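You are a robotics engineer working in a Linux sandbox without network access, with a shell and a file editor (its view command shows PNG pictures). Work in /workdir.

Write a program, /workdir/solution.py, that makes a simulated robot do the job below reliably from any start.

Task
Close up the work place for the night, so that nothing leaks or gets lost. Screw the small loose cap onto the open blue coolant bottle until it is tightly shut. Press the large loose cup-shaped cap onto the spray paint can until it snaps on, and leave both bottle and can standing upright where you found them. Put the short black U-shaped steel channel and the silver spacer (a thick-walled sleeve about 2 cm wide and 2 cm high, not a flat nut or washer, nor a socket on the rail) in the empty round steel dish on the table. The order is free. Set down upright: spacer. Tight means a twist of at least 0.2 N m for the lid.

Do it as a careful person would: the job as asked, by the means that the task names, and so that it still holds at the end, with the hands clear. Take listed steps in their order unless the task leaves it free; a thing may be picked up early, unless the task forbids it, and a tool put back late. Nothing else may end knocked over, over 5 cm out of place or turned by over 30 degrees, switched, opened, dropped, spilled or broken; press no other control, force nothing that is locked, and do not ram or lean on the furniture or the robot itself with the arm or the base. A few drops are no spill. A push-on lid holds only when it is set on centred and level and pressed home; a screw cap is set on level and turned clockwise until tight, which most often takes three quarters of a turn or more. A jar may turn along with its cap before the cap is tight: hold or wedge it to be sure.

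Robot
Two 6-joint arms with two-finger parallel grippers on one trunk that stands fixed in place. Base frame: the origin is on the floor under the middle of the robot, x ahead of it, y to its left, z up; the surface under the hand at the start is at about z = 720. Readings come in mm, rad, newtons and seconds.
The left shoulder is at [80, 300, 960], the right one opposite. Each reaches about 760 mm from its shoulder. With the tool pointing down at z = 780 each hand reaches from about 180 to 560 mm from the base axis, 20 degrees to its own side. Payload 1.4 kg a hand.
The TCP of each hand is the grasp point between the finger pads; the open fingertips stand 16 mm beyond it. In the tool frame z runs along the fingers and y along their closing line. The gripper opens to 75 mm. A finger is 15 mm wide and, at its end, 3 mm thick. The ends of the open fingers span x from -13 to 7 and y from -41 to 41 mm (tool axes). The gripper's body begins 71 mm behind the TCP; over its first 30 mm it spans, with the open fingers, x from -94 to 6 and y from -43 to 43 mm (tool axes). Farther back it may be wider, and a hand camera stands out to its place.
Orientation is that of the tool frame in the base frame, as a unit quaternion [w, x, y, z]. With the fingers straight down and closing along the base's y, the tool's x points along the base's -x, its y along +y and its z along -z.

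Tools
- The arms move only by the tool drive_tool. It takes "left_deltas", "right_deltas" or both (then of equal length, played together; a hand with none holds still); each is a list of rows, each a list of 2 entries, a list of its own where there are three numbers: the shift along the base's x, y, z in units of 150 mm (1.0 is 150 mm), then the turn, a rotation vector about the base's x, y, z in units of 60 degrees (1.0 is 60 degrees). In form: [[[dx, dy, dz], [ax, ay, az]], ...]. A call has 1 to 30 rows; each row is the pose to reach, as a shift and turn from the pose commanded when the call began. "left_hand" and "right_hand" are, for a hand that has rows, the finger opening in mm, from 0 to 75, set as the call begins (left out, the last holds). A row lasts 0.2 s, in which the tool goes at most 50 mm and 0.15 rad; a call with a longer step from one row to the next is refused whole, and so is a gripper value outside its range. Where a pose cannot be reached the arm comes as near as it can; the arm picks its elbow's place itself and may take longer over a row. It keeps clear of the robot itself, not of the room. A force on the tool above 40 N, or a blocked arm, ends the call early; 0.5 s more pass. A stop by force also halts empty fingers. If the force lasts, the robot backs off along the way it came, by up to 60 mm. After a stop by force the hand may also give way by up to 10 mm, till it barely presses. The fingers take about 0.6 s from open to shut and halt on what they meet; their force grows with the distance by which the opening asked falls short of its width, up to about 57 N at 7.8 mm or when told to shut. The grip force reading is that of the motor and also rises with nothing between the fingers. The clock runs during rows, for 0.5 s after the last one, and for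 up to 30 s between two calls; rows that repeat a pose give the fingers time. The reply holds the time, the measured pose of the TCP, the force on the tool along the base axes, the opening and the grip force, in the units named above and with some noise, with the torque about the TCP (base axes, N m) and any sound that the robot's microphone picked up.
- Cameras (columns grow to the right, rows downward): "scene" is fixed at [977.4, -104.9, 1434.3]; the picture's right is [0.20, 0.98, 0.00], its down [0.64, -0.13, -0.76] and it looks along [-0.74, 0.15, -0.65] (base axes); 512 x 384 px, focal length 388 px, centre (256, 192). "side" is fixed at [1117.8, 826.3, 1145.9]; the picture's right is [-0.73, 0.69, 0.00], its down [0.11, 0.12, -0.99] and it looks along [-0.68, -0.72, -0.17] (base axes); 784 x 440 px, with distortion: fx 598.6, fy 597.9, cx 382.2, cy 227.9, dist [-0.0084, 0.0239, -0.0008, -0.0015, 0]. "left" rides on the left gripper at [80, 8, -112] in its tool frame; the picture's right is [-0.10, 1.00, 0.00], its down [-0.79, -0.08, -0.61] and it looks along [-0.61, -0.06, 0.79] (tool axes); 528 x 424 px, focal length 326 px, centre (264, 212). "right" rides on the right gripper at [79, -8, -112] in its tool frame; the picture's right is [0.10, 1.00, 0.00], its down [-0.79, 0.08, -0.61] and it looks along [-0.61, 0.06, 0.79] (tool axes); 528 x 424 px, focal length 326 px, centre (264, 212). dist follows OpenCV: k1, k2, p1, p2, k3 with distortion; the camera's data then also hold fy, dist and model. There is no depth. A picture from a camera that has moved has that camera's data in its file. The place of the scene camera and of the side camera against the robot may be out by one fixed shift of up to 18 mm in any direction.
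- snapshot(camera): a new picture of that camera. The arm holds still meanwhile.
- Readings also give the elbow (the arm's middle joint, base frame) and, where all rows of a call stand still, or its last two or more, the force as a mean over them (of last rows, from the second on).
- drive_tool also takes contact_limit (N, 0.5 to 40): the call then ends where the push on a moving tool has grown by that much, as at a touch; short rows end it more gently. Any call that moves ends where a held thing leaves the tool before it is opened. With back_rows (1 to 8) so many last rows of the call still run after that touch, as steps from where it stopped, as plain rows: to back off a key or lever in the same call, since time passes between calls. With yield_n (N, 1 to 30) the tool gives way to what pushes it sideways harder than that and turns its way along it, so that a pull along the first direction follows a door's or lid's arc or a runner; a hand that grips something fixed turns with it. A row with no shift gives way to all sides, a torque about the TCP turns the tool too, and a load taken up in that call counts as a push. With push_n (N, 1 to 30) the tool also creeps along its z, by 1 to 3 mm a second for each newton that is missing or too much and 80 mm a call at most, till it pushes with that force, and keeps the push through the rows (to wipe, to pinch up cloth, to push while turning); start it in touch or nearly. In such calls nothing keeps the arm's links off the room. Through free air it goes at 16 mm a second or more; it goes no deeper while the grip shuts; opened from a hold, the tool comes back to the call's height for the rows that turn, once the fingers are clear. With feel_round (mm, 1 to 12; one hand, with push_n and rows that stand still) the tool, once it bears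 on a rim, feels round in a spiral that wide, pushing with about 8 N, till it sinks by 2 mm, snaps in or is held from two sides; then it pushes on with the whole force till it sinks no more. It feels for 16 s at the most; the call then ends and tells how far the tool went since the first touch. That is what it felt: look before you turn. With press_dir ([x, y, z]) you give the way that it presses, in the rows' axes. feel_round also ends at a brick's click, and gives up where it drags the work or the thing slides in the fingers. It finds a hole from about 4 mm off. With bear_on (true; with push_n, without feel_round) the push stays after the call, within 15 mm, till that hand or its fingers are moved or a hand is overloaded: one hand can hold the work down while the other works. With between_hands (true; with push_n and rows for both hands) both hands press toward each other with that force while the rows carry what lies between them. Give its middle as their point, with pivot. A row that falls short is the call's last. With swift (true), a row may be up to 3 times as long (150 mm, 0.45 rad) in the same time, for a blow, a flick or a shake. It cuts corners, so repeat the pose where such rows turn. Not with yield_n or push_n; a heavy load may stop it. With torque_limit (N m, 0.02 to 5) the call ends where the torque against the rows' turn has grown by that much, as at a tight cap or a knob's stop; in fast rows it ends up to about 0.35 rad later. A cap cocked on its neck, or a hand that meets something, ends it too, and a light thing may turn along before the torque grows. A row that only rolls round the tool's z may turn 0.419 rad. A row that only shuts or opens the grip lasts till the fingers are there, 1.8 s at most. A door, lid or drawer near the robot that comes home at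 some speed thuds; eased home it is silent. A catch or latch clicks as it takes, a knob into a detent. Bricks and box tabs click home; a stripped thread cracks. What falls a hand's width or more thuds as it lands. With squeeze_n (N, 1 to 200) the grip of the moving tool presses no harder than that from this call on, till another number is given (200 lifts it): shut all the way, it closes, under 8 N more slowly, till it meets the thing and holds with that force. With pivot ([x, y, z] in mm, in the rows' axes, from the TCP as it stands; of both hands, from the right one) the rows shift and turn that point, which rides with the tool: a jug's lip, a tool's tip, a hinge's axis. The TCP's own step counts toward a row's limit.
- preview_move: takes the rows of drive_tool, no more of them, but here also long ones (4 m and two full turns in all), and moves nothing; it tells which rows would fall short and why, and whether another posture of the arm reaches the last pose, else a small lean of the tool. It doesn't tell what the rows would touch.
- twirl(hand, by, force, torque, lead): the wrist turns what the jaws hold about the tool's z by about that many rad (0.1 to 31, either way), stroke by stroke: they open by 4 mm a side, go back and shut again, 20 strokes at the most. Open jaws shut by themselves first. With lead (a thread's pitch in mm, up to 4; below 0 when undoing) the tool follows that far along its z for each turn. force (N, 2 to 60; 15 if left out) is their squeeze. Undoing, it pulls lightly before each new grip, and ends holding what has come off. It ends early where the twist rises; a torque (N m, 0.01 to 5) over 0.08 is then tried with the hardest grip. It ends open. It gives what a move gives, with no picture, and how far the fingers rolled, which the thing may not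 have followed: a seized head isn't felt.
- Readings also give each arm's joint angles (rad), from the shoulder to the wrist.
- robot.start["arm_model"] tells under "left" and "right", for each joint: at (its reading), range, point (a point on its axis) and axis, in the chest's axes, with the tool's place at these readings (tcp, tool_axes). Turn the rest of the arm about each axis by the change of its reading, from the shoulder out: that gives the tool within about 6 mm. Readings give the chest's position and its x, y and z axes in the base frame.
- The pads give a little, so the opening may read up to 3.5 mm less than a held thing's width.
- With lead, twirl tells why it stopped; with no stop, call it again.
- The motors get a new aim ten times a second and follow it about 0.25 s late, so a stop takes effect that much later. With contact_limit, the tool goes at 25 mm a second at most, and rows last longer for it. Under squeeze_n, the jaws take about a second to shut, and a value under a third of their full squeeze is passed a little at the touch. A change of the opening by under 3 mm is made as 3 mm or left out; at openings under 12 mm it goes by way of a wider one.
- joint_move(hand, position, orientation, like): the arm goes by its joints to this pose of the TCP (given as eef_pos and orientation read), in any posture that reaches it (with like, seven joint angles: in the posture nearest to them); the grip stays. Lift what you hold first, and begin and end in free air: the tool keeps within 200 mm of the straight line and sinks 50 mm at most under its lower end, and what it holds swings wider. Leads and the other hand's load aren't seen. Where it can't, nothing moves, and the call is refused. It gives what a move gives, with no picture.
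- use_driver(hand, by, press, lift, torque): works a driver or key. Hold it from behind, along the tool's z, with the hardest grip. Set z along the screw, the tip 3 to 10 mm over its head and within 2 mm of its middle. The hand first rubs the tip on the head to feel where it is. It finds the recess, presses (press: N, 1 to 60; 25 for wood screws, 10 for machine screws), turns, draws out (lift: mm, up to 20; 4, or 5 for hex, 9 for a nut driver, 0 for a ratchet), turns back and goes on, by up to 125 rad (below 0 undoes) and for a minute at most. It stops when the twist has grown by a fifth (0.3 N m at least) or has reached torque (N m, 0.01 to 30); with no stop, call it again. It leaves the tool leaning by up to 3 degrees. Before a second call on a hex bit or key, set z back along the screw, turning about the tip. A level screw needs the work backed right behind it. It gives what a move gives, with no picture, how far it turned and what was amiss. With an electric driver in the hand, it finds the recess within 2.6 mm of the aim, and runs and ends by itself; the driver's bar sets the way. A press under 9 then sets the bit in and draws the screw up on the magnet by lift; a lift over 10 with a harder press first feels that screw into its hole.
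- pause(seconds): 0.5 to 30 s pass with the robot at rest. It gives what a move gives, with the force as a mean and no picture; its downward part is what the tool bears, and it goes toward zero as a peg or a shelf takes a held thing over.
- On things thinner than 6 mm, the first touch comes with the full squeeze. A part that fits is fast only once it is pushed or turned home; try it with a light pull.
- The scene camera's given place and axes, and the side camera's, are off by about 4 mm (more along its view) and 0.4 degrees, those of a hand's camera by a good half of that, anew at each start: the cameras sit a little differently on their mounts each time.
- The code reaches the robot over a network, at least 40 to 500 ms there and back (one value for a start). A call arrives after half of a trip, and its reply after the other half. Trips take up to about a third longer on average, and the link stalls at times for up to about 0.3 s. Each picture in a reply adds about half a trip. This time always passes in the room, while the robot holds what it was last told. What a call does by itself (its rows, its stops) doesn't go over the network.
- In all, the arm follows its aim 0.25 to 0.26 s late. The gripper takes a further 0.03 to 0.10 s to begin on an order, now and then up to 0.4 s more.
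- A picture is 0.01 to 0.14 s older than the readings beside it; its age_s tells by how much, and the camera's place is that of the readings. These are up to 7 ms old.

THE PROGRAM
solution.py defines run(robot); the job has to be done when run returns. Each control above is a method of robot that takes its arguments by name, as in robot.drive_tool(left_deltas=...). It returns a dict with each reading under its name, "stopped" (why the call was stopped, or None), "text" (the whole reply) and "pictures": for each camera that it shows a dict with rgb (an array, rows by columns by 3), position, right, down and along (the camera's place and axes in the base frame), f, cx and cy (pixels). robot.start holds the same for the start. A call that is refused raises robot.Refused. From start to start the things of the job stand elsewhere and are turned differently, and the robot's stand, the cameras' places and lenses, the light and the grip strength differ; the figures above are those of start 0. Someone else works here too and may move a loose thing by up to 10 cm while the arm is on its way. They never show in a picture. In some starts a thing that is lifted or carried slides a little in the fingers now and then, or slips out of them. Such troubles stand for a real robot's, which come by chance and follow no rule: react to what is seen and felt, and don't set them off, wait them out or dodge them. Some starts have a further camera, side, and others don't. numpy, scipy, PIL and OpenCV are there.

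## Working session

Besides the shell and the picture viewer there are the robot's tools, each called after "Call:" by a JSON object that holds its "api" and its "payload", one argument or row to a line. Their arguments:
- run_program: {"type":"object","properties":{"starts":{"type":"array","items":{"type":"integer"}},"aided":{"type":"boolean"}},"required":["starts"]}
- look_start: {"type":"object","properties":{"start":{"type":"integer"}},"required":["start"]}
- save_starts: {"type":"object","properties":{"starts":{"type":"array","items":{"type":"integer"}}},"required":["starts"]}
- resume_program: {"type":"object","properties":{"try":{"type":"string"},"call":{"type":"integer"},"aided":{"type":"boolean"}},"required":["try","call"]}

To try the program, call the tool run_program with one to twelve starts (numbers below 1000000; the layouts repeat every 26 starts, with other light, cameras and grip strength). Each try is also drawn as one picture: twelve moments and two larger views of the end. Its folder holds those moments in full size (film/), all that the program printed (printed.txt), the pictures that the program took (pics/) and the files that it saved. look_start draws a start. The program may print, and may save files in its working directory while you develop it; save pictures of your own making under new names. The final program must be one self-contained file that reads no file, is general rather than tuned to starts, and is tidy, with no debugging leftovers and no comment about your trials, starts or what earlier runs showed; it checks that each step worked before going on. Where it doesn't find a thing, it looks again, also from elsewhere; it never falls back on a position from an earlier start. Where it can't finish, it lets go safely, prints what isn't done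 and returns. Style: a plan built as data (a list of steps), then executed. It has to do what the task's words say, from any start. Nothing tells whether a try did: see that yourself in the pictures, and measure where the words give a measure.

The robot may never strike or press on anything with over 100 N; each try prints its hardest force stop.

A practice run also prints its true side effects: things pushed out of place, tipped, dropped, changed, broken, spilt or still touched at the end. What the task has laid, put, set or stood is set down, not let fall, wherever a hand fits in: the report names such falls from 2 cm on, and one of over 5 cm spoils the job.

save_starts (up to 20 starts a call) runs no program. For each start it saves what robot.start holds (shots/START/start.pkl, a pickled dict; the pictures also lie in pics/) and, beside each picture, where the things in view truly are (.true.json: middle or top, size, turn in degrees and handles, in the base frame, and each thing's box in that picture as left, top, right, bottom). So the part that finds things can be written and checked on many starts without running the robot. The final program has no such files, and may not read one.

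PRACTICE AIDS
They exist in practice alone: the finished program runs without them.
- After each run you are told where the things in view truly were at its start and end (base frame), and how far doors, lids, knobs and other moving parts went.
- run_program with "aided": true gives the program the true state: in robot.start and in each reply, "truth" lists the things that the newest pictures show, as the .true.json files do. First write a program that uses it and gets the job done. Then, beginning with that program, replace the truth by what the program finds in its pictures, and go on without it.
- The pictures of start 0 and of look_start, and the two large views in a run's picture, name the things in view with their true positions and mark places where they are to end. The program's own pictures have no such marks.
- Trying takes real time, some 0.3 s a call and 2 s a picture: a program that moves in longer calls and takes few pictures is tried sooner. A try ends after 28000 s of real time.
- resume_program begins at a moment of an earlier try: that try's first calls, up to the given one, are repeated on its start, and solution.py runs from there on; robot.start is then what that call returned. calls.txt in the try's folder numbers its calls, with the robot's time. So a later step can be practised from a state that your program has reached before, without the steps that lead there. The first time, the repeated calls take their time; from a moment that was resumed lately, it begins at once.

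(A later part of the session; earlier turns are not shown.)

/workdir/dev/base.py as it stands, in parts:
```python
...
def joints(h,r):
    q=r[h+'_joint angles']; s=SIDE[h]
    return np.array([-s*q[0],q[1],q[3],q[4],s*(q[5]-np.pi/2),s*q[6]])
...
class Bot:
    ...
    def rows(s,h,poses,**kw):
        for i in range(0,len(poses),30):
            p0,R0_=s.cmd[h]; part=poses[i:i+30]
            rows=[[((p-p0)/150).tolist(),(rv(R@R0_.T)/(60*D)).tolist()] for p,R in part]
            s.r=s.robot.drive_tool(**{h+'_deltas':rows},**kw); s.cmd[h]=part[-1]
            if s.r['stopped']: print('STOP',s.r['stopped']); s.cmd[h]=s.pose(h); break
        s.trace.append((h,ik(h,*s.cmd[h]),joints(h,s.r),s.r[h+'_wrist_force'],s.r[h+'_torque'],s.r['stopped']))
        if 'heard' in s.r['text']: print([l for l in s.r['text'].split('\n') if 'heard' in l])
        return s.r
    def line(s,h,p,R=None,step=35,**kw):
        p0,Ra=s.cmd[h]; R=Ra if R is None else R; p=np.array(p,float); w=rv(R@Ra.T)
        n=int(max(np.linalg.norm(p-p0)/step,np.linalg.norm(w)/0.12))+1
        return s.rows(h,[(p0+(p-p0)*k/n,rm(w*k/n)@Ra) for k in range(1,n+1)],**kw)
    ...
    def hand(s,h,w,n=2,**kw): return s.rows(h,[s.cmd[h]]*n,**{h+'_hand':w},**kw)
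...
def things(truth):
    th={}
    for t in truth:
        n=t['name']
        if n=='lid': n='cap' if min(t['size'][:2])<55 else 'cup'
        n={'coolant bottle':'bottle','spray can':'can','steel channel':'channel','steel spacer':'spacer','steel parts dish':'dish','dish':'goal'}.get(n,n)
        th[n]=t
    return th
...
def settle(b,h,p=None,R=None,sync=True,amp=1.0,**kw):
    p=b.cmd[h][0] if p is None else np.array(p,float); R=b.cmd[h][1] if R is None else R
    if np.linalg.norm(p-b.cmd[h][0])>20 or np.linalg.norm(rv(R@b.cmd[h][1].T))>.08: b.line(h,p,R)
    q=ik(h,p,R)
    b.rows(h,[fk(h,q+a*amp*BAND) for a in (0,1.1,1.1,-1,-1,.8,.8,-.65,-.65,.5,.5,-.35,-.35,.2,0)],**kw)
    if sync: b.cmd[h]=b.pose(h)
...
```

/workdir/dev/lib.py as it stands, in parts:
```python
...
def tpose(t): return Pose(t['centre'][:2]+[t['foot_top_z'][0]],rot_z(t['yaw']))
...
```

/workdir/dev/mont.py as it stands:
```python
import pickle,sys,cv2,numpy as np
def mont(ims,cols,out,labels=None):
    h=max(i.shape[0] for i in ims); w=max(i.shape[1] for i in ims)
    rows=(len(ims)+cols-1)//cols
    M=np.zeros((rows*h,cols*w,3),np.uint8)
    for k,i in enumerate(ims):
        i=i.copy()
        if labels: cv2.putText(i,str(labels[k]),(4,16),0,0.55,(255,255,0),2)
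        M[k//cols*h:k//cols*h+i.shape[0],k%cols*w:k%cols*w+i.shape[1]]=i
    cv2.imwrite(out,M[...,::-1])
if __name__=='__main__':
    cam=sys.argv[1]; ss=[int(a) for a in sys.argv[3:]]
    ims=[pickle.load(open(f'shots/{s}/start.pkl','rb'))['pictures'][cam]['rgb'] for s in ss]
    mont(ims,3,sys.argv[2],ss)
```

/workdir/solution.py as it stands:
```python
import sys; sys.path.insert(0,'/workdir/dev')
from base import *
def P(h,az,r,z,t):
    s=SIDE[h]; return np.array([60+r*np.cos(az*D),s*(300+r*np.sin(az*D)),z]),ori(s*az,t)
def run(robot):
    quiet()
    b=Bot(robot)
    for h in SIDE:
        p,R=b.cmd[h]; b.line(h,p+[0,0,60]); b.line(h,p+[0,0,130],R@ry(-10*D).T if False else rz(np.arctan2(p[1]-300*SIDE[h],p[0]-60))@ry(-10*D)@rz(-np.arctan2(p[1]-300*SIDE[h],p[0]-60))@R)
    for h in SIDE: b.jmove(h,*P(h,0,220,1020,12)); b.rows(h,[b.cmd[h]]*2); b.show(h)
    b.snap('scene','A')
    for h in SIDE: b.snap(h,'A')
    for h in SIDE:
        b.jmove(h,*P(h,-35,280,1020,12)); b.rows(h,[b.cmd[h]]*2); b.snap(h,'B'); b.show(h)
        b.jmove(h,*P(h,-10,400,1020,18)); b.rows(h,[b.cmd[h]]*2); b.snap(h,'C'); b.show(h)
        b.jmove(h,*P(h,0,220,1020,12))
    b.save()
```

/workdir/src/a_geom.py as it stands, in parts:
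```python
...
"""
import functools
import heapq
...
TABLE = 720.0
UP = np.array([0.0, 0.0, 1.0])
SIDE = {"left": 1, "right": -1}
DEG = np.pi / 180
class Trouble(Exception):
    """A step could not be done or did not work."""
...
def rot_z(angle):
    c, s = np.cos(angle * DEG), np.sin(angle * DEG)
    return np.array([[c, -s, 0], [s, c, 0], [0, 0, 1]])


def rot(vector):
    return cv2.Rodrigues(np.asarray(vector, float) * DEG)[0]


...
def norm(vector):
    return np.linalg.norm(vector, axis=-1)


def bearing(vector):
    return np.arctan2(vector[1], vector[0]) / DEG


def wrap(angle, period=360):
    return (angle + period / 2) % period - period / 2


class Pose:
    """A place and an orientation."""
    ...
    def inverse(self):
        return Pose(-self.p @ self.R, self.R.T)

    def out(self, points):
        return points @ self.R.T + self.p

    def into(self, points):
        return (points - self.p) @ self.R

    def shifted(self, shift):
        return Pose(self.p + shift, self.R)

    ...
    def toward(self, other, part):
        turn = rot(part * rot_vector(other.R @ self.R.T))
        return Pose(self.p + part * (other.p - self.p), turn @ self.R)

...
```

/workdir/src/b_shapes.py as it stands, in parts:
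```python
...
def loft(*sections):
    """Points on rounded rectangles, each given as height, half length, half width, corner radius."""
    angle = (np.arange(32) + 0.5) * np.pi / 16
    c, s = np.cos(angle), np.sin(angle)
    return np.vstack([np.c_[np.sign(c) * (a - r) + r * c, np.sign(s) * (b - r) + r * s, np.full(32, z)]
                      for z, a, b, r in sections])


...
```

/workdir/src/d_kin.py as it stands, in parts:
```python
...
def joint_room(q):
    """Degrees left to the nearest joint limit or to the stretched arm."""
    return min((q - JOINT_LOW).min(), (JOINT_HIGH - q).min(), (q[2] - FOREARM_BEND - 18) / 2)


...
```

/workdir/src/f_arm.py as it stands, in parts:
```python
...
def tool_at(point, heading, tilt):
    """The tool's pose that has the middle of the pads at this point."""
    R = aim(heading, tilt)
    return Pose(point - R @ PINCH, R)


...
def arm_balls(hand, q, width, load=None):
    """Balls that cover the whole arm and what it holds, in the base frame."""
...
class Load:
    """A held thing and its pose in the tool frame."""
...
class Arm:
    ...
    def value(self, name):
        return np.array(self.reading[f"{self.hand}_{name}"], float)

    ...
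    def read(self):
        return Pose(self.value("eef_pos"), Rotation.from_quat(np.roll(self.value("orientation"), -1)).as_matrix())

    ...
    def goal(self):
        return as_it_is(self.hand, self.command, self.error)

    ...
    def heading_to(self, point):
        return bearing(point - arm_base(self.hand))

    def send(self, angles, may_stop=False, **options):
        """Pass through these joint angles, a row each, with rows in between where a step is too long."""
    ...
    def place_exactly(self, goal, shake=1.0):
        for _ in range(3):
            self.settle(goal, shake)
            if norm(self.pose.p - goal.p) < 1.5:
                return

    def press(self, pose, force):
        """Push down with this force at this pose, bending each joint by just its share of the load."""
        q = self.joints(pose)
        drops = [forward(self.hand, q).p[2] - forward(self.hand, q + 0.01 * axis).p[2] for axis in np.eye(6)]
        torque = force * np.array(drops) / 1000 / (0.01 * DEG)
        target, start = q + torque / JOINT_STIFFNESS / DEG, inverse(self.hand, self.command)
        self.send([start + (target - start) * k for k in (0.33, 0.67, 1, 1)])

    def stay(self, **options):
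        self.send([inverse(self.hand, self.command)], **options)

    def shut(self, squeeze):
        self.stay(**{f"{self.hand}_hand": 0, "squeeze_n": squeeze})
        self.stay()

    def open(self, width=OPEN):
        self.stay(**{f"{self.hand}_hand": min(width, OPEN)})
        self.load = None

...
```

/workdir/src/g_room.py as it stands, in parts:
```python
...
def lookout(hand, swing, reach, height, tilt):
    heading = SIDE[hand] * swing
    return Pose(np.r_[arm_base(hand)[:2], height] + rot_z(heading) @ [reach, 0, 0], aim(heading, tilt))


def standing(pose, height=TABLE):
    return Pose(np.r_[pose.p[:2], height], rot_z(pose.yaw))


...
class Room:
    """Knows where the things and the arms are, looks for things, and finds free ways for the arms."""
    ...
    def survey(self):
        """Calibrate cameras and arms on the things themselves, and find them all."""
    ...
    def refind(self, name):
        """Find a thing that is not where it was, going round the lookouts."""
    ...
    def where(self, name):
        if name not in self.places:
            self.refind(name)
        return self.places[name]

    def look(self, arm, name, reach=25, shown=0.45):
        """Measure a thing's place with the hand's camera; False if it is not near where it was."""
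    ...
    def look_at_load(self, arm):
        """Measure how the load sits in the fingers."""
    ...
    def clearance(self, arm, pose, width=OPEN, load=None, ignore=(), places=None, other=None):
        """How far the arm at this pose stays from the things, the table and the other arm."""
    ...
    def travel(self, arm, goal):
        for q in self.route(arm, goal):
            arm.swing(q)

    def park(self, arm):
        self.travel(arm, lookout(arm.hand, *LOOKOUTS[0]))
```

```bash
cd /workdir; cat > src/h_job.py <<'EOF'
# ---------------------------------------------------------------- the job

Grip = collections.namedtuple("Grip", "height width opening squeeze")
GRIPS = {"channel": Grip(19, 48, 75, 30), "spacer": Grip(17, 20, 50, 25), "cap": Grip(17, 40, 68, 30),
         "cup": Grip(38, 66, 75, 40), "bottle": Grip(216, 34, 64, 30)}
TILTS = (10, 15, 20, 25, 30, 35, 40)
DISH_FLOOR = 3.0
CAN_SEAT = 148.0        # the height of the cup's rim when it is on
NECK_TOP = 223.0        # the height of the cap's rim when it rests on the neck,
NECK_SEAT = 208.0       # and when it has sunk onto the thread
STROKE = 90.0
TIGHT = 0.5             # N m as read, of which up to 0.2 may be the wrist's friction


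def tilt_for(load):
    """The tool's tilt at which the load is upright."""
    return np.arctan2(-load.pose.R[0, 2], -load.pose.R[2, 2]) / DEG


def holding(load, foot, heading):
    """The tool's pose that has the load upright with its foot at this point."""
    R = aim(heading, tilt_for(load))
    return Pose(foot - R @ load.pose.p, R)


def load_for(name, tilt, height=None):
    """How a thing sits in the fingers when it is taken squarely at this tilt."""
    tool = tool_at(UP * (height or GRIPS[name].height), 0, tilt)
    return Load(name, tool.inverse() @ Pose(np.zeros(3), rot_z(90)))


def cheapest(options, what):
    options = [option for option in options if option[0] < np.inf]
    if not options:
        raise Trouble(f"no arm can {what}")
    return min(options, key=lambda option: option[0])


def least(options):
    return min((option[0] for option in options), default=np.inf)


class Job:
    def __init__(self, robot):
        self.room = Room(robot)
        self.left, self.right = self.room.arms["left"], self.room.arms["right"]
        self.bottle_home = None

    # ---- choosing poses

    def cost(self, arm, poses, want=25, need=4, **options):
        """How awkward these poses are for the arm: infinite if one is out of reach or too close to something."""
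        room = min(joint_room(arm.joints(pose)) for pose in poses)
        if room < 1:
            return np.inf
        gap = min(self.room.clearance(arm, pose, **options) for pose in poses)
        return 2 * max(8 - room, 0) + 1.5 * max(want - gap, 0) if gap > need else np.inf

    def grasps(self, arm, name, tilt, places=None):
        """The ways to take a thing from above at this tilt: cost and heading."""
        place, grip = (places or self.room.places)[name], GRIPS[name]
        radial = arm.heading_to(place.p)
        if name == "channel":
            turns = [(wrap(place.yaw + square + skew - radial), abs(skew)) for square in (90, -90) for skew in (-14, 0, 14)]
        else:
            turns = [(turn, 0) for turn in range(-105, 106, 15)]
        for turn, skew in turns:
            grasp = tool_at(place.out(UP * grip.height), radial + turn, tilt)
            cost = self.cost(arm, [grasp, grasp.shifted(55 * UP)], width=grip.opening, ignore=(name, "table"), places=places)
            yield cost + abs(tilt - 20) / 2 + abs(turn) / 8 + skew, radial + turn

    def dish_spots(self, arm, load):
        """The ways to set the load into the dish: cost, offset from its middle, and heading."""
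        dish = self.room.where("dish")
        radial = arm.heading_to(dish.p)
        for direction, distance, turn in itertools.product(range(0, 360, 45), (17, 27), (0, -25, 25, -55, 55)):
            offset = rot_z(radial + direction) @ [distance, 0, 0] + UP * DISH_FLOOR
            pose = holding(load, dish.p + offset, radial + turn)
            cost = self.cost(arm, [pose, pose.shifted(60 * UP)], want=16, need=1, load=load,
                             width=GRIPS[load.name].width + 12, ignore=("table", "inside"))
            yield cost + abs(turn) / 15 + 1.5 * np.cos(direction * DEG) * (load.name == "spacer"), offset, radial + turn

    def over_can(self, arm, load):
        """The ways to hold the cup on the can: cost and heading."""
        can = self.room.where("can")
        for turn in range(-60, 61, 20):
            heading = arm.heading_to(can.p) + turn
            pose = holding(load, can.out(UP * CAN_SEAT), heading)
            yield self.cost(arm, [pose, pose.shifted(70 * UP)], ignore=("can", "cup")) + abs(turn) / 5, heading

    def holds(self, bottle, places):
        """The ways for the right hand to hold the bottle by its narrow side: cost, pose and way in."""
        heading = self.right.heading_to(bottle.p)
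        heading += wrap(bottle.yaw - heading, 180)
        inward = rot_z(heading) @ [1, 0, 0]
        for tilt, height in ((70, 110), (80, 125), (60, 95), (88, 135), (50, 80)):
            pose = tool_at(bottle.p + UP * height - 30 * inward, heading, tilt)
            cost = self.cost(self.right, [pose, pose.shifted(-70 * inward)], need=10, ignore=("bottle",), places=places)
            yield cost + abs(tilt - 70) / 4, pose, inward

    def strokes(self, load, bottle, hold):
        """The ways for the left hand to turn the cap beside the holding hand: cost and first heading."""
        other = arm_balls("right", inverse("right", hold), 57)
        for turn in range(-15, 76, 15):
            heading = self.left.heading_to(bottle.p) + turn
            poses = [holding(load, bottle.out(UP * NECK_SEAT), heading - k * STROKE) for k in (0, 0.5, 1)]
            cost = self.cost(self.left, poses + [poses[0].shifted(60 * UP)], want=15, need=-5, width=56,
                             ignore=("bottle", "cap"), other=other)
            yield cost + abs(turn - STROKE / 2) / 8, heading

    def carries(self, start, end):
        """The ways for the left hand to carry the bottle by its top: cost, heading and tilt."""
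        turn = wrap(end.yaw - start.yaw)
        for tilt, lead in itertools.product((15, 25, 35), (-30, 0, 30)):
            heading = self.left.heading_to(start.p + end.p - (start.p + end.p) / 2) - turn / 2 + lead
            poses = [tool_at(start.toward(end, k).out(UP * 220), heading + k * turn, tilt) for k in (0, 0.5, 1)]
            cost = self.cost(self.left, poses + [poses[0].shifted(55 * UP)], ignore=("bottle", "cap"))
            yield cost + abs(tilt - 20) / 2 + abs(lead) / 8, heading, tilt

    def capping_cost(self, bottle, tilt):
        """How awkward it is to hold the bottle at this pose and turn a cap that is held at this tilt."""
        places = dict(self.room.places, bottle=bottle)
        return min(cost + least(self.strokes(load_for("cap", tilt), bottle, pose)) if cost < np.inf else cost
                   for cost, pose, _ in self.holds(bottle, places))

    def working_spot(self):
        """Where the bottle should stand to be capped: where it is, if both arms can work there."""
        room = self.room
        bottle = room.where("bottle")
        room.where("cap")
        nearest_edge = min(bottle.p[0], min(pose.p[0] for pose in room.places.values()) + 40)
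        spots = [(0, bottle)]
        for dx, dy, skew in itertools.product((0, -40, -80, 40), (0, -35, -70, -110, -160), (0, -20, 20)):
            point = bottle.p + [dx, dy, 0]
            turn = wrap(self.right.heading_to(point) + skew - bottle.yaw, 180)
            if point[0] >= nearest_edge:
                spots.append((35 + np.hypot(dx, dy) / 6 + abs(turn) / 8 + abs(skew) / 4, Pose(point, rot_z(bottle.yaw + turn))))
        best = np.inf, None
        for effort, spot in sorted(spots, key=lambda entry: entry[0]):
            if effort >= best[0]:
                break
            if spot is not bottle:
                effort += self.way_cost(bottle, spot) + least(self.carries(bottle, spot))
            places = dict(room.places, bottle=spot)
            for tilt in (15, 20, 30, 35) if effort < best[0] else ():
                cost = effort + least(self.grasps(self.left, "cap", tilt, places))
                if cost < best[0]:
                    best = min(best, (cost + self.capping_cost(spot, tilt), spot), key=lambda entry: entry[0])
        return cheapest([best], "hold the bottle while the other turns its cap")[1]

    def way_cost(self, start, end):
        """How close the bottle comes to other things on its way between two poses."""
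        foot = loft((10, 58, 28, 17), (45, 58, 28, 17))
        gap = min(SHAPES[name].distance(place.into(start.toward(end, k).out(foot))).min()
                  for name, place in self.room.places.items() if name != "bottle" for k in (0.25, 0.5, 0.75, 1))
        return 2 * max(25 - gap, 0) if gap > 8 else np.inf

    # ---- taking and setting down

    def approach(self, name, choose):
        """Bring the open fingers round a thing, looking on the way; choose gives arm, heading and tilt."""
        room, grip = self.room, GRIPS[name]
        for _ in range(6):
            planned = room.where(name)
            arm, heading, tilt = choose()
            room.park(room.other(arm))
            arm.open(grip.opening)

            def grasp(rise=0):
                return tool_at(room.places[name].out(UP * grip.height) + UP * rise, heading, tilt)

            above = max(SHAPES[name].height - grip.height, 7) + 20
            room.travel(arm, grasp(above + 28))
            for rise in (above, 0):
                if not room.look(arm, name, shown=0.2 if name == "bottle" else 0.45):
                    room.refind(name)
                    break
                place = room.places[name]
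                if norm((place.p - planned.p)[:2]) > 22 or name == "channel" and abs(wrap(place.yaw - planned.yaw, 180)) > 12:
                    break
                if rise:
                    arm.place_exactly(grasp(rise))
                else:
                    arm.settle(grasp(), shake=0.7)
                    return arm
        raise Trouble(f"the {name} could not be approached")

    def take(self, name, choose):
        room, grip = self.room, GRIPS[name]
        arm = self.approach(name, choose)
        place = room.places[name]
        arm.shut(grip.squeeze)
        if abs(arm.width + 1.5 - grip.width) > (7 if name == "bottle" else 4):
            raise Trouble(f"the grip on the {name} is {arm.width:.0f} mm wide")
        tool = arm.pose
        seat = tool.inverse() @ place
        if name == "channel":
            seat.R = (tool.inverse() @ Pose(place.p, rot_z(bearing(tool.R[:, 1])))).R
        seat.p[1] -= seat.out(UP * grip.height)[1]
        arm.load = Load(name, seat)
        return arm

    def lift(self, arm, height):
        arm.line(arm.goal.shifted(UP * height), step=12)
        self.check_load(arm)

    def check_load(self, arm):
        if abs(arm.width + 1.5 - GRIPS[arm.load.name].width) > 7:
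            raise Trouble(f"the {arm.load.name} slipped out of the fingers")
        if arm.load.name != "bottle":
            self.room.look_at_load(arm)

    def let_go(self, arm, room=14, rise=55):
        arm.open(arm.width + room)
        arm.stay()
        arm.line(arm.goal.shifted(UP * rise), step=12)

    # ---- the steps

    def start(self):
        for arm in self.room.arms.values():
            pose, heading = arm.goal, arm.heading_to(arm.goal.p)
            arm.line(pose.shifted(60 * UP))
            arm.line(Pose(np.r_[pose.p[:2], 1020], rot(rot_z(heading) @ [0, -14, 0]) @ pose.R))
        self.room.survey()

    def put_in_dish(self, name):
        room = self.room

        def choose():
            options = []
            for arm, tilt in itertools.product(room.arms.values(), TILTS):
                cost, heading = min(self.grasps(arm, name, tilt))
                if cost < least(options):
                    options.append((cost + least(self.dish_spots(arm, load_for(name, tilt))), arm, heading, tilt))
            return cheapest(options, f"bring the {name} to the dish")[1:]

        arm = self.take(name, choose)
        self.lift(arm, 40)
        for _ in range(4):
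            planned = room.where("dish")
            _, offset, heading = cheapest(self.dish_spots(arm, arm.load), "reach into the dish")
            room.travel(arm, holding(arm.load, planned.p + offset + 80 * UP, heading))
            self.check_load(arm)
            if not room.look(arm, "dish", shown=0.35):
                room.refind("dish")
            elif norm((room.places["dish"].p - planned.p)[:2]) < 20:
                break
        else:
            raise Trouble("the dish could not be approached")
        foot = room.places["dish"].p + offset
        arm.settle(holding(arm.load, foot + 20 * UP, heading))
        self.check_load(arm)
        arm.settle(holding(arm.load, foot, heading), shake=0.5, free=False)
        room.places[name] = standing(arm.pose @ arm.load.pose, foot[2])
        self.let_go(arm, rise=65)
        if not room.look(arm, name) or norm((room.places[name].p - room.places["dish"].p)[:2]) > 45:
            raise Trouble(f"the {name} does not stand in the dish")
        room.park(arm)

    def cap_can(self):
        room = self.room

        def choose():
            options = [(cost + least(self.over_can(arm, load_for("cup", tilt))), arm, heading, tilt)
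                       for arm, tilt in itertools.product(room.arms.values(), TILTS)
                       for cost, heading in [min(self.grasps(arm, "cup", tilt))]]
            return cheapest(options, "bring the cup to the can")[1:]

        arm = self.take("cup", choose)
        self.lift(arm, 40)
        for _ in range(4):
            planned = room.where("can")
            _, heading = cheapest(self.over_can(arm, arm.load), "reach the can")
            room.travel(arm, holding(arm.load, planned.out(UP * 225), heading))
            self.check_load(arm)
            if not room.look(arm, "can", shown=0.2):
                room.refind("can")
            elif norm((room.places["can"].p - planned.p)[:2]) < 20:
                break
        else:
            raise Trouble("the can could not be approached")
        seat = holding(arm.load, room.places["can"].out(UP * CAN_SEAT), heading)
        arm.place_exactly(seat.shifted(38 * UP))
        arm.heard = ""
        arm.settle(seat.shifted(-4 * UP), shake=0.5, free=False)
        for force in range(6, 46, 5):
            snapped = "snap" in arm.heard
            arm.press(Pose(np.r_[seat.p[:2], arm.pose.p[2]], seat.R), force)
            if snapped or arm.value("wrist_force")[2] > 30:
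                break
        rest = Pose(np.r_[seat.p[:2], arm.pose.p[2]], seat.R)
        arm.press(rest, 0)
        room.places["cup"] = standing(room.places["can"], room.places["can"].p[2] + CAN_SEAT)
        self.let_go(arm)
        if "snap" not in arm.heard:
            raise Trouble("the cup did not snap on")
        room.park(arm)

    def carry_bottle(self, end):
        room = self.room

        def choose():
            return (self.left,) + cheapest(self.carries(room.where("bottle"), end), "carry the bottle")[1:]

        arm = self.take("bottle", choose)
        start = room.places["bottle"]
        end = standing(end, start.p[2])
        self.lift(arm, 22)
        arm.line((end @ arm.load.pose.inverse()).shifted(22 * UP), step=8)
        self.check_load(arm)
        arm.settle((end @ arm.load.pose.inverse()).shifted(-2 * UP), shake=0.5, free=False)
        room.places["bottle"] = end
        if norm((room.places["cap"].p - start.p)[:2]) < 30:
            room.places["cap"] = standing(end, room.places["cap"].p[2])
        self.let_go(arm, room=24)

    def ready_bottle(self):
        spot = self.working_spot()
        if spot is not self.room.places["bottle"]:
            self.bottle_home = self.bottle_home or self.room.places["bottle"]
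            self.carry_bottle(spot)

    def hold_bottle(self):
        room, arm = self.room, self.right

        def choose():
            bottle = room.where("bottle")
            return cheapest([(cost + least(self.strokes(self.left.load, bottle, pose)), pose, inward)
                             for cost, pose, inward in self.holds(bottle, room.places) if cost < np.inf],
                            "hold the bottle")[1:]

        arm.open()
        for _ in range(4):
            planned = room.where("bottle")
            pose, inward = choose()
            room.travel(arm, pose.shifted(-75 * inward))
            if not room.look(arm, "bottle", shown=0.3):
                room.refind("bottle")
            elif norm((room.places["bottle"].p - planned.p)[:2]) < 20:
                break
        else:
            raise Trouble("the bottle could not be approached")
        bottle = room.places["bottle"]
        turn = rot_z(wrap(bottle.yaw - planned.yaw, 180))
        pose, inward = pose.turned(turn, planned.p).shifted(bottle.p - planned.p), turn @ inward
        arm.place_exactly(pose.shifted(-55 * inward))
        arm.settle(pose, shake=0.7)
        arm.shut(22)
        if not 50 < arm.width < 61:
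            raise Trouble(f"the grip on the bottle is {arm.width:.0f} mm wide")
        return pose, inward

    def seat_cap(self, heading):
        room, arm = self.room, self.left
        for _ in range(4):
            room.travel(arm, holding(arm.load, room.places["bottle"].out(UP * (NECK_TOP + 45)), heading))
            for rise in (32, 6):
                self.check_load(arm)
                if not room.look(arm, "bottle", shown=0.2):
                    raise Trouble("the bottle's neck is not to be seen")
                top = holding(arm.load, room.places["bottle"].out(UP * NECK_TOP), heading)
                arm.place_exactly(top.shifted(rise * UP))
            arm.send([inverse("left", arm.command)] * 10, may_stop=True, push_n=8, feel_round=6, press_dir=[0, 0, -1])
            if top.p[2] - arm.pose.p[2] > 9:
                seat = Pose(np.r_[top.p[:2], arm.pose.p[2]], top.R)
                arm.settle(seat, shake=0.5, free=False)
                return seat
            arm.line(top.shifted(25 * UP))
            arm.settle(top.shifted(45 * UP))
        raise Trouble("the cap does not sink onto the neck")

    def tighten(self, seat):
        arm = self.left
        load, axis, turned = arm.load, seat.out(arm.load.pose.p), 0
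        for _ in range(8):
            angle = 0
            while angle < STROKE:
                step = min(5 if arm.value("torque")[2] > 0.25 else 10, STROKE - angle)
                angle, turned = angle + step, turned + step
                arm.line(seat.turned(rot_z(-angle), axis).shifted(-UP * turned / 90))
                if arm.value("torque")[2] > TIGHT:
                    arm.line(seat.turned(rot_z(6 - angle), axis).shifted(-UP * turned / 90))
                    return
            arm.open(56)
            arm.line(seat.shifted(-UP * turned / 90))
            arm.settle(seat.shifted(-UP * turned / 90), shake=0.7, free=False)
            arm.shut(GRIPS["cap"].squeeze)
            arm.load = load
        raise Trouble("the cap turns without getting tight")

    def shut_bottle(self):
        room = self.room

        def choose():
            bottle = room.where("bottle")
            options = [(cost + self.capping_cost(bottle, tilt), self.left, heading, tilt) for tilt in TILTS[1:]
                       for cost, heading in [min(self.grasps(self.left, "cap", tilt))] if cost < np.inf]
            return cheapest(options, "bring the cap to the bottle")[1:]

        self.ready_bottle()
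        arm = self.take("cap", choose)
        self.lift(arm, 40)
        bottle = room.places["bottle"]
        room.travel(arm, holding(arm.load, bottle.out(UP * (NECK_TOP + 70)), arm.heading_to(bottle.p)))
        hold, inward = self.hold_bottle()
        _, heading = cheapest(self.strokes(arm.load, room.places["bottle"], hold), "turn the cap")
        self.tighten(self.seat_cap(heading))
        room.places["cap"] = standing(room.places["bottle"], TABLE + NECK_SEAT - 3)
        self.let_go(arm, room=24, rise=65)
        self.right.open()
        self.right.line(hold.shifted(-75 * inward), step=12)
        room.park(self.right)

    def return_bottle(self):
        if self.bottle_home:
            self.carry_bottle(self.bottle_home)

    def finish(self):
        for arm in self.room.arms.values():
            self.room.park(arm)

    def recover(self):
        for arm in self.room.arms.values():
            arm.open()
            arm.line(arm.pose.shifted(50 * UP))


PLAN = [
    ("look round", Job.start, ()),
    ("put the channel in the dish", Job.put_in_dish, ("channel",)),
    ("stand the spacer in the dish", Job.put_in_dish, ("spacer",)),
    ("press the cup onto the can", Job.cap_can, ()),
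    ("screw the cap onto the bottle", Job.shut_bottle, ()),
    ("put the bottle back", Job.return_bottle, ()),
    ("take the hands clear", Job.finish, ()),
]


def run(robot):
    job = Job(robot)
    for title, step, arguments in PLAN:
        try:
            step(job, *arguments)
        except Trouble as trouble:
            print(f"Not done: {title} ({trouble}).")
            job.recover()
EOF
sed -i 's/^import functools/import collections\nimport functools/' src/a_geom.py
cat > src/z_debug.py <<'EOF'


# ================================================================ development logging
import pickle, sys, time, traceback
sys.path.insert(0,'/workdir/dev')
from base import things
np.set_printoptions(precision=1,suppress=True,linewidth=200)
DBG=dict(log=[],truth={},t=0,n=0)
class Spy:
    def __init__(s,robot): s.robot=robot; s.start=robot.start; s.Refused=robot.Refused
    def __getattr__(s,name):
        def call(**kw):
            r=getattr(s.robot,name)(**kw); DBG['n']+=1
            if r.get('truth'): DBG['truth'].update(things(r['truth']))
            if 'time' in r: DBG['t']=r['time']
            if name=='snapshot': DBG['pic']=r['pictures'][kw['camera']]
            else:
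                ex=[l for l in r['text'].split('\n') if not l.startswith(('left_','right_','chest','time','left joints','right joints'))]
                if ex: say('  |',' | '.join(ex)[:260])
            return r
        return call
def say(*a): print(f"{DBG['t']:.0f}s#{DBG['n']}",*a)
def tr(n):
    t=DBG['truth'].get(n)
    return f"T{np.array(t['centre'][:2]+[t['foot_top_z'][0]]).astype(int)} y{t['yaw']:.0f} t{t['tilt']}" if t else ''
def hook(cls,name,after=None,before=None):
    f=getattr(cls,name)
    def g(s,*a,**k):
        if before: before(s,*a,**k)
        r=f(s,*a,**k)
        if after: after(r,s,*a,**k)
        return r
    setattr(cls,name,g); return g
def pk(p): return None if p is None else (p.p.copy(),p.R.copy())
def _take(v,room,cam):
    e=dict(cam=cam,pic=DBG['pic'],pose=pk(v.pose),tool=pk(getattr(v,'tool',None)),read=pk(v.read),width=getattr(v,'width',0),truth=dict(DBG['truth']),n=DBG['n'],
           places={n:pk(p) for n,p in room.places.items()},loads={h:(a.load.name,pk(a.load.pose)) for h,a in room.arms.items() if a.load},tag='',fits=[])
    v.entry=e; DBG['log'].append(e)
hook(Room,'take',_take)
def _sight(r,room,v,name,guess,reach,*a,**k):
    if r: DBG['last']=r[0]
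    else: DBG['last']=None
hook(Room,'sight',_sight)
hook(View,'fit',lambda r,v,*a,**k: DBG.__setitem__('fit',r))
def _look(r,room,arm,name,*a,**k):
    e=DBG['log'][-1]; s=DBG['last']; e['tag']='look '+name
    if s: e['fits'].append((name,pk(s.pose),s.quality))
    say(f"  [{len(DBG['log'])-1}] look",arm.hand[0],name,'' if r else 'FAILED',*((s.pose.p,f'y{s.pose.yaw:.0f} q{s.quality:.2f} s{s.shown:.2f}') if s else ()),tr(name))
hook(Room,'look',_look)
def _load(v,room,arm):
    s=DBG['fit']; l=arm.load; v.entry['tag']='load '+l.name; v.entry['fits'].append((l.name,pk(s.pose),s.quality))
    say(f"  [{len(DBG['log'])-1}] load",l.name,'pinch',l.pose.into(PINCH),f'tilt{tilt_for(l):.1f} q{s.quality:.2f} w{arm.width}',s.pose.p,tr(l.name))
hook(Room,'look_at_load',_load)
hook(Room,'survey',lambda r,room: say('survey',*[a.error for a in room.arms.values()],*[f"{n}{p.p[:2].round().astype(int)}" for n,p in room.places.items()]))
hook(Room,'refind',lambda r,room,n: say('refound',n,room.places[n].p,tr(n)))
hook(Job,'take',lambda arm,job,n,c: say('took',n,arm.hand,f'w{arm.width} h{bearing(-arm.pose.R[:,1]@rot_z(-90)):.0f} tilt{tilt_for(arm.load):.0f}',tr(n)))
hook(Job,'let_go',lambda r,job,arm,**k: say('let go',*[n+tr(n) for n in DBG['was']]),lambda job,arm,**k: (DBG.__setitem__('was',[arm.load.name] if arm.load else []),say('release',*[tr(n) for n in DBG['was']])))
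hook(Arm,'press',lambda r,arm,pose,f: say('  press',f,arm.pose.p-pose.p,arm.value('wrist_force'),tr('cup')) if 'snap' in arm.heard or f>30 else 0)
hook(Job,'working_spot',lambda r,job: say('spot',r.p,round(r.yaw),'stay' if r is job.room.places['bottle'] else 'MOVE'))
hook(Job,'hold_bottle',lambda r,job: say('hold',r[0].p,'w',job.right.width,tr('bottle')))
hook(Job,'seat_cap',lambda r,job,h: say('seated',round(h),tr('cap'),tr('bottle')))
def _line(r,arm,*a,**k):
    if 'tq' in DBG: DBG['tq'].append(int(100*arm.value('torque')[2]))
hook(Arm,'line',_line)
hook(Job,'tighten',lambda r,job,s: say('tight',*DBG.pop('tq'),tr('cap'),tr('bottle')),lambda job,s: DBG.__setitem__('tq',[]))
def _send(arm,angles,may_stop=False,**k):
    if 'feel_round' in k: say('  feel from',tr('cap'),tr('bottle'))
hook(Arm,'send',None,_send)
_run=run
def run(robot):
    sys.stdout=open('out.txt','w',buffering=1)
    try: _run(Spy(robot))
    except Exception: print(traceback.format_exc()[-900:])
    finally: say('end; cpu',round(time.process_time())); pickle.dump(DBG['log'],open('log.pkl','wb'))
EOF
cat > dev/mk.sh <<'EOF'
#!/bin/bash
cd /workdir; if [ "$1" = final ]; then cat src/[a-y]_*.py > solution.py; else cat src/[a-z]_*.py > solution.py; fi; python -c "import ast;ast.parse(open('solution.py').read())"
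EOF
chmod +x dev/mk.sh; dev/mk.sh
cat > dev/plantest.py <<'EOF'
import sys; sys.path.insert(0,'/workdir/dev')
from lib import *; import json,types
def layout(s):
    th={}
    for f in glob.glob(f'/workdir/shots/{s}/pics/*.true.json'): th.update(things(json.load(open(f))['things']))
    pl={n:tpose(th[n]) for n in SHAPES if n in th}
    if 'cap' not in pl: pl['cap']=pl['cup'].shifted([20,420,0])
    if 'dish' not in pl: pl['dish']=Pose({12:[529,36,720]}.get(s,[pl['cup'].p[0]+30,-30,720]))
    return pl
def mkjob(s):
    st=pickle.load(open(f'/workdir/shots/{s}/start.pkl','rb'))
    for h in SIDE:
        P=lookout(h,*LOOKOUTS[0]); st[h+'_eef_pos']=P.p; st[h+'_orientation']=np.roll(Rotation.from_matrix(P.R).as_quat(),1)
    job=Job(types.SimpleNamespace(start=st)); job.room.places=layout(s); return job
if __name__=='__main__':
  for s in range(26):
    job=mkjob(s); room=job.room; t0=time.time(); out=[s]
    for n in ('channel','spacer'):
        o=[]
        for arm,tilt in itertools.product(room.arms.values(),TILTS):
            c,h=min(job.grasps(arm,n,tilt))
            if c<least(o):
                d=min(job.dish_spots(arm,load_for(n,tilt)),key=lambda x:x[0]); o.append((c+d[0],arm.hand[0],round(h),tilt,c,d))
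        b=min(o,key=lambda x:x[0]); out+=[n[:2],b[1],b[2],b[3],f'{b[4]:.0f}+{b[5][0]:.0f}|']; room.places[n]=holding(load_for(n,b[3]),room.places['dish'].p+b[5][1],b[5][2])@load_for(n,b[3]).pose
    b=min([(c+least(job.over_can(arm,load_for('cup',t))),arm.hand[0],round(h),t) for arm,t in itertools.product(room.arms.values(),TILTS) for c,h in [min(job.grasps(arm,'cup',t))]]); out+=['cup',*b[1:],f'{b[0]:.0f}|']
    room.places['cup']=room.places['can'].shifted(UP*148)
    try:
        sp=job.working_spot(); B=room.places['bottle']; out+=['bottle',(sp.p-B.p)[:2],round(wrap(sp.yaw-B.yaw))]; room.places['bottle']=sp
        b=min([(c+job.capping_cost(sp,t),round(h),t,c) for t in TILTS[1:] for c,h in [min(job.grasps(job.left,'cap',t))]]); out+=['cap',*b[1:3],f'{b[3]:.0f}/{b[0]:.0f}']
    except Trouble as e: out+=[e]
    print(*out,f't{time.time()-t0:.0f}')
EOF
python dev/plantest.py
```

```text
Traceback (most recent call last):
  File "/workdir/dev/plantest.py", line 24, in <module>
    b=min(o,key=lambda x:x[0]); out+=[n[:2],b[1],b[2],b[3],f'{b[4]:.0f}+{b[5][0]:.0f}|']; room.places[n]=holding(load_for(n,b[3]),room.places['dish'].p+b[5][1],b[5][2])@load_for(n,b[3]).pose
ValueError: min() iterable argument is empty
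```

```bash
cd /workdir; cat > /tmp/d.py <<'EOF'
import sys; sys.path.insert(0,'/workdir/dev')
from plantest import *
job=mkjob(0); room=job.room; arm=job.right; pl=room.places['channel']
for t in (10,20):
  for h in (23,):
    g=tool_at(pl.out(UP*19),h,t); print(arm.joints(g),joint_room(arm.joints(g)),[(n,round(room.clearance(arm,g,ignore=['table']+[m for m in SHAPES if m!=n]))) for n in SHAPES])
print(room.places['can'].p,pl.p,pl.yaw, arm.heading_to(pl.p))
EOF
python /tmp/d.py
```

```text
[ 32.1  32.4 122.1  15.6  -1.6  -8.9] 45.18026135595364 [('bottle', 66), ('can', -7), ('dish', 61), ('cap', 66), ('cup', 66), ('channel', 11), ('spacer', 37)]
[ 33.   27.2 133.4  -0.3  -3.4  -9.4] 36.550612293504656 [('bottle', 59), ('can', -10), ('dish', 59), ('cap', 59), ('cup', 59), ('channel', 11), ('spacer', 41)]
[ 346. -219.  720.] [ 333. -127.  720.] 113.0 32.362420177548195
```

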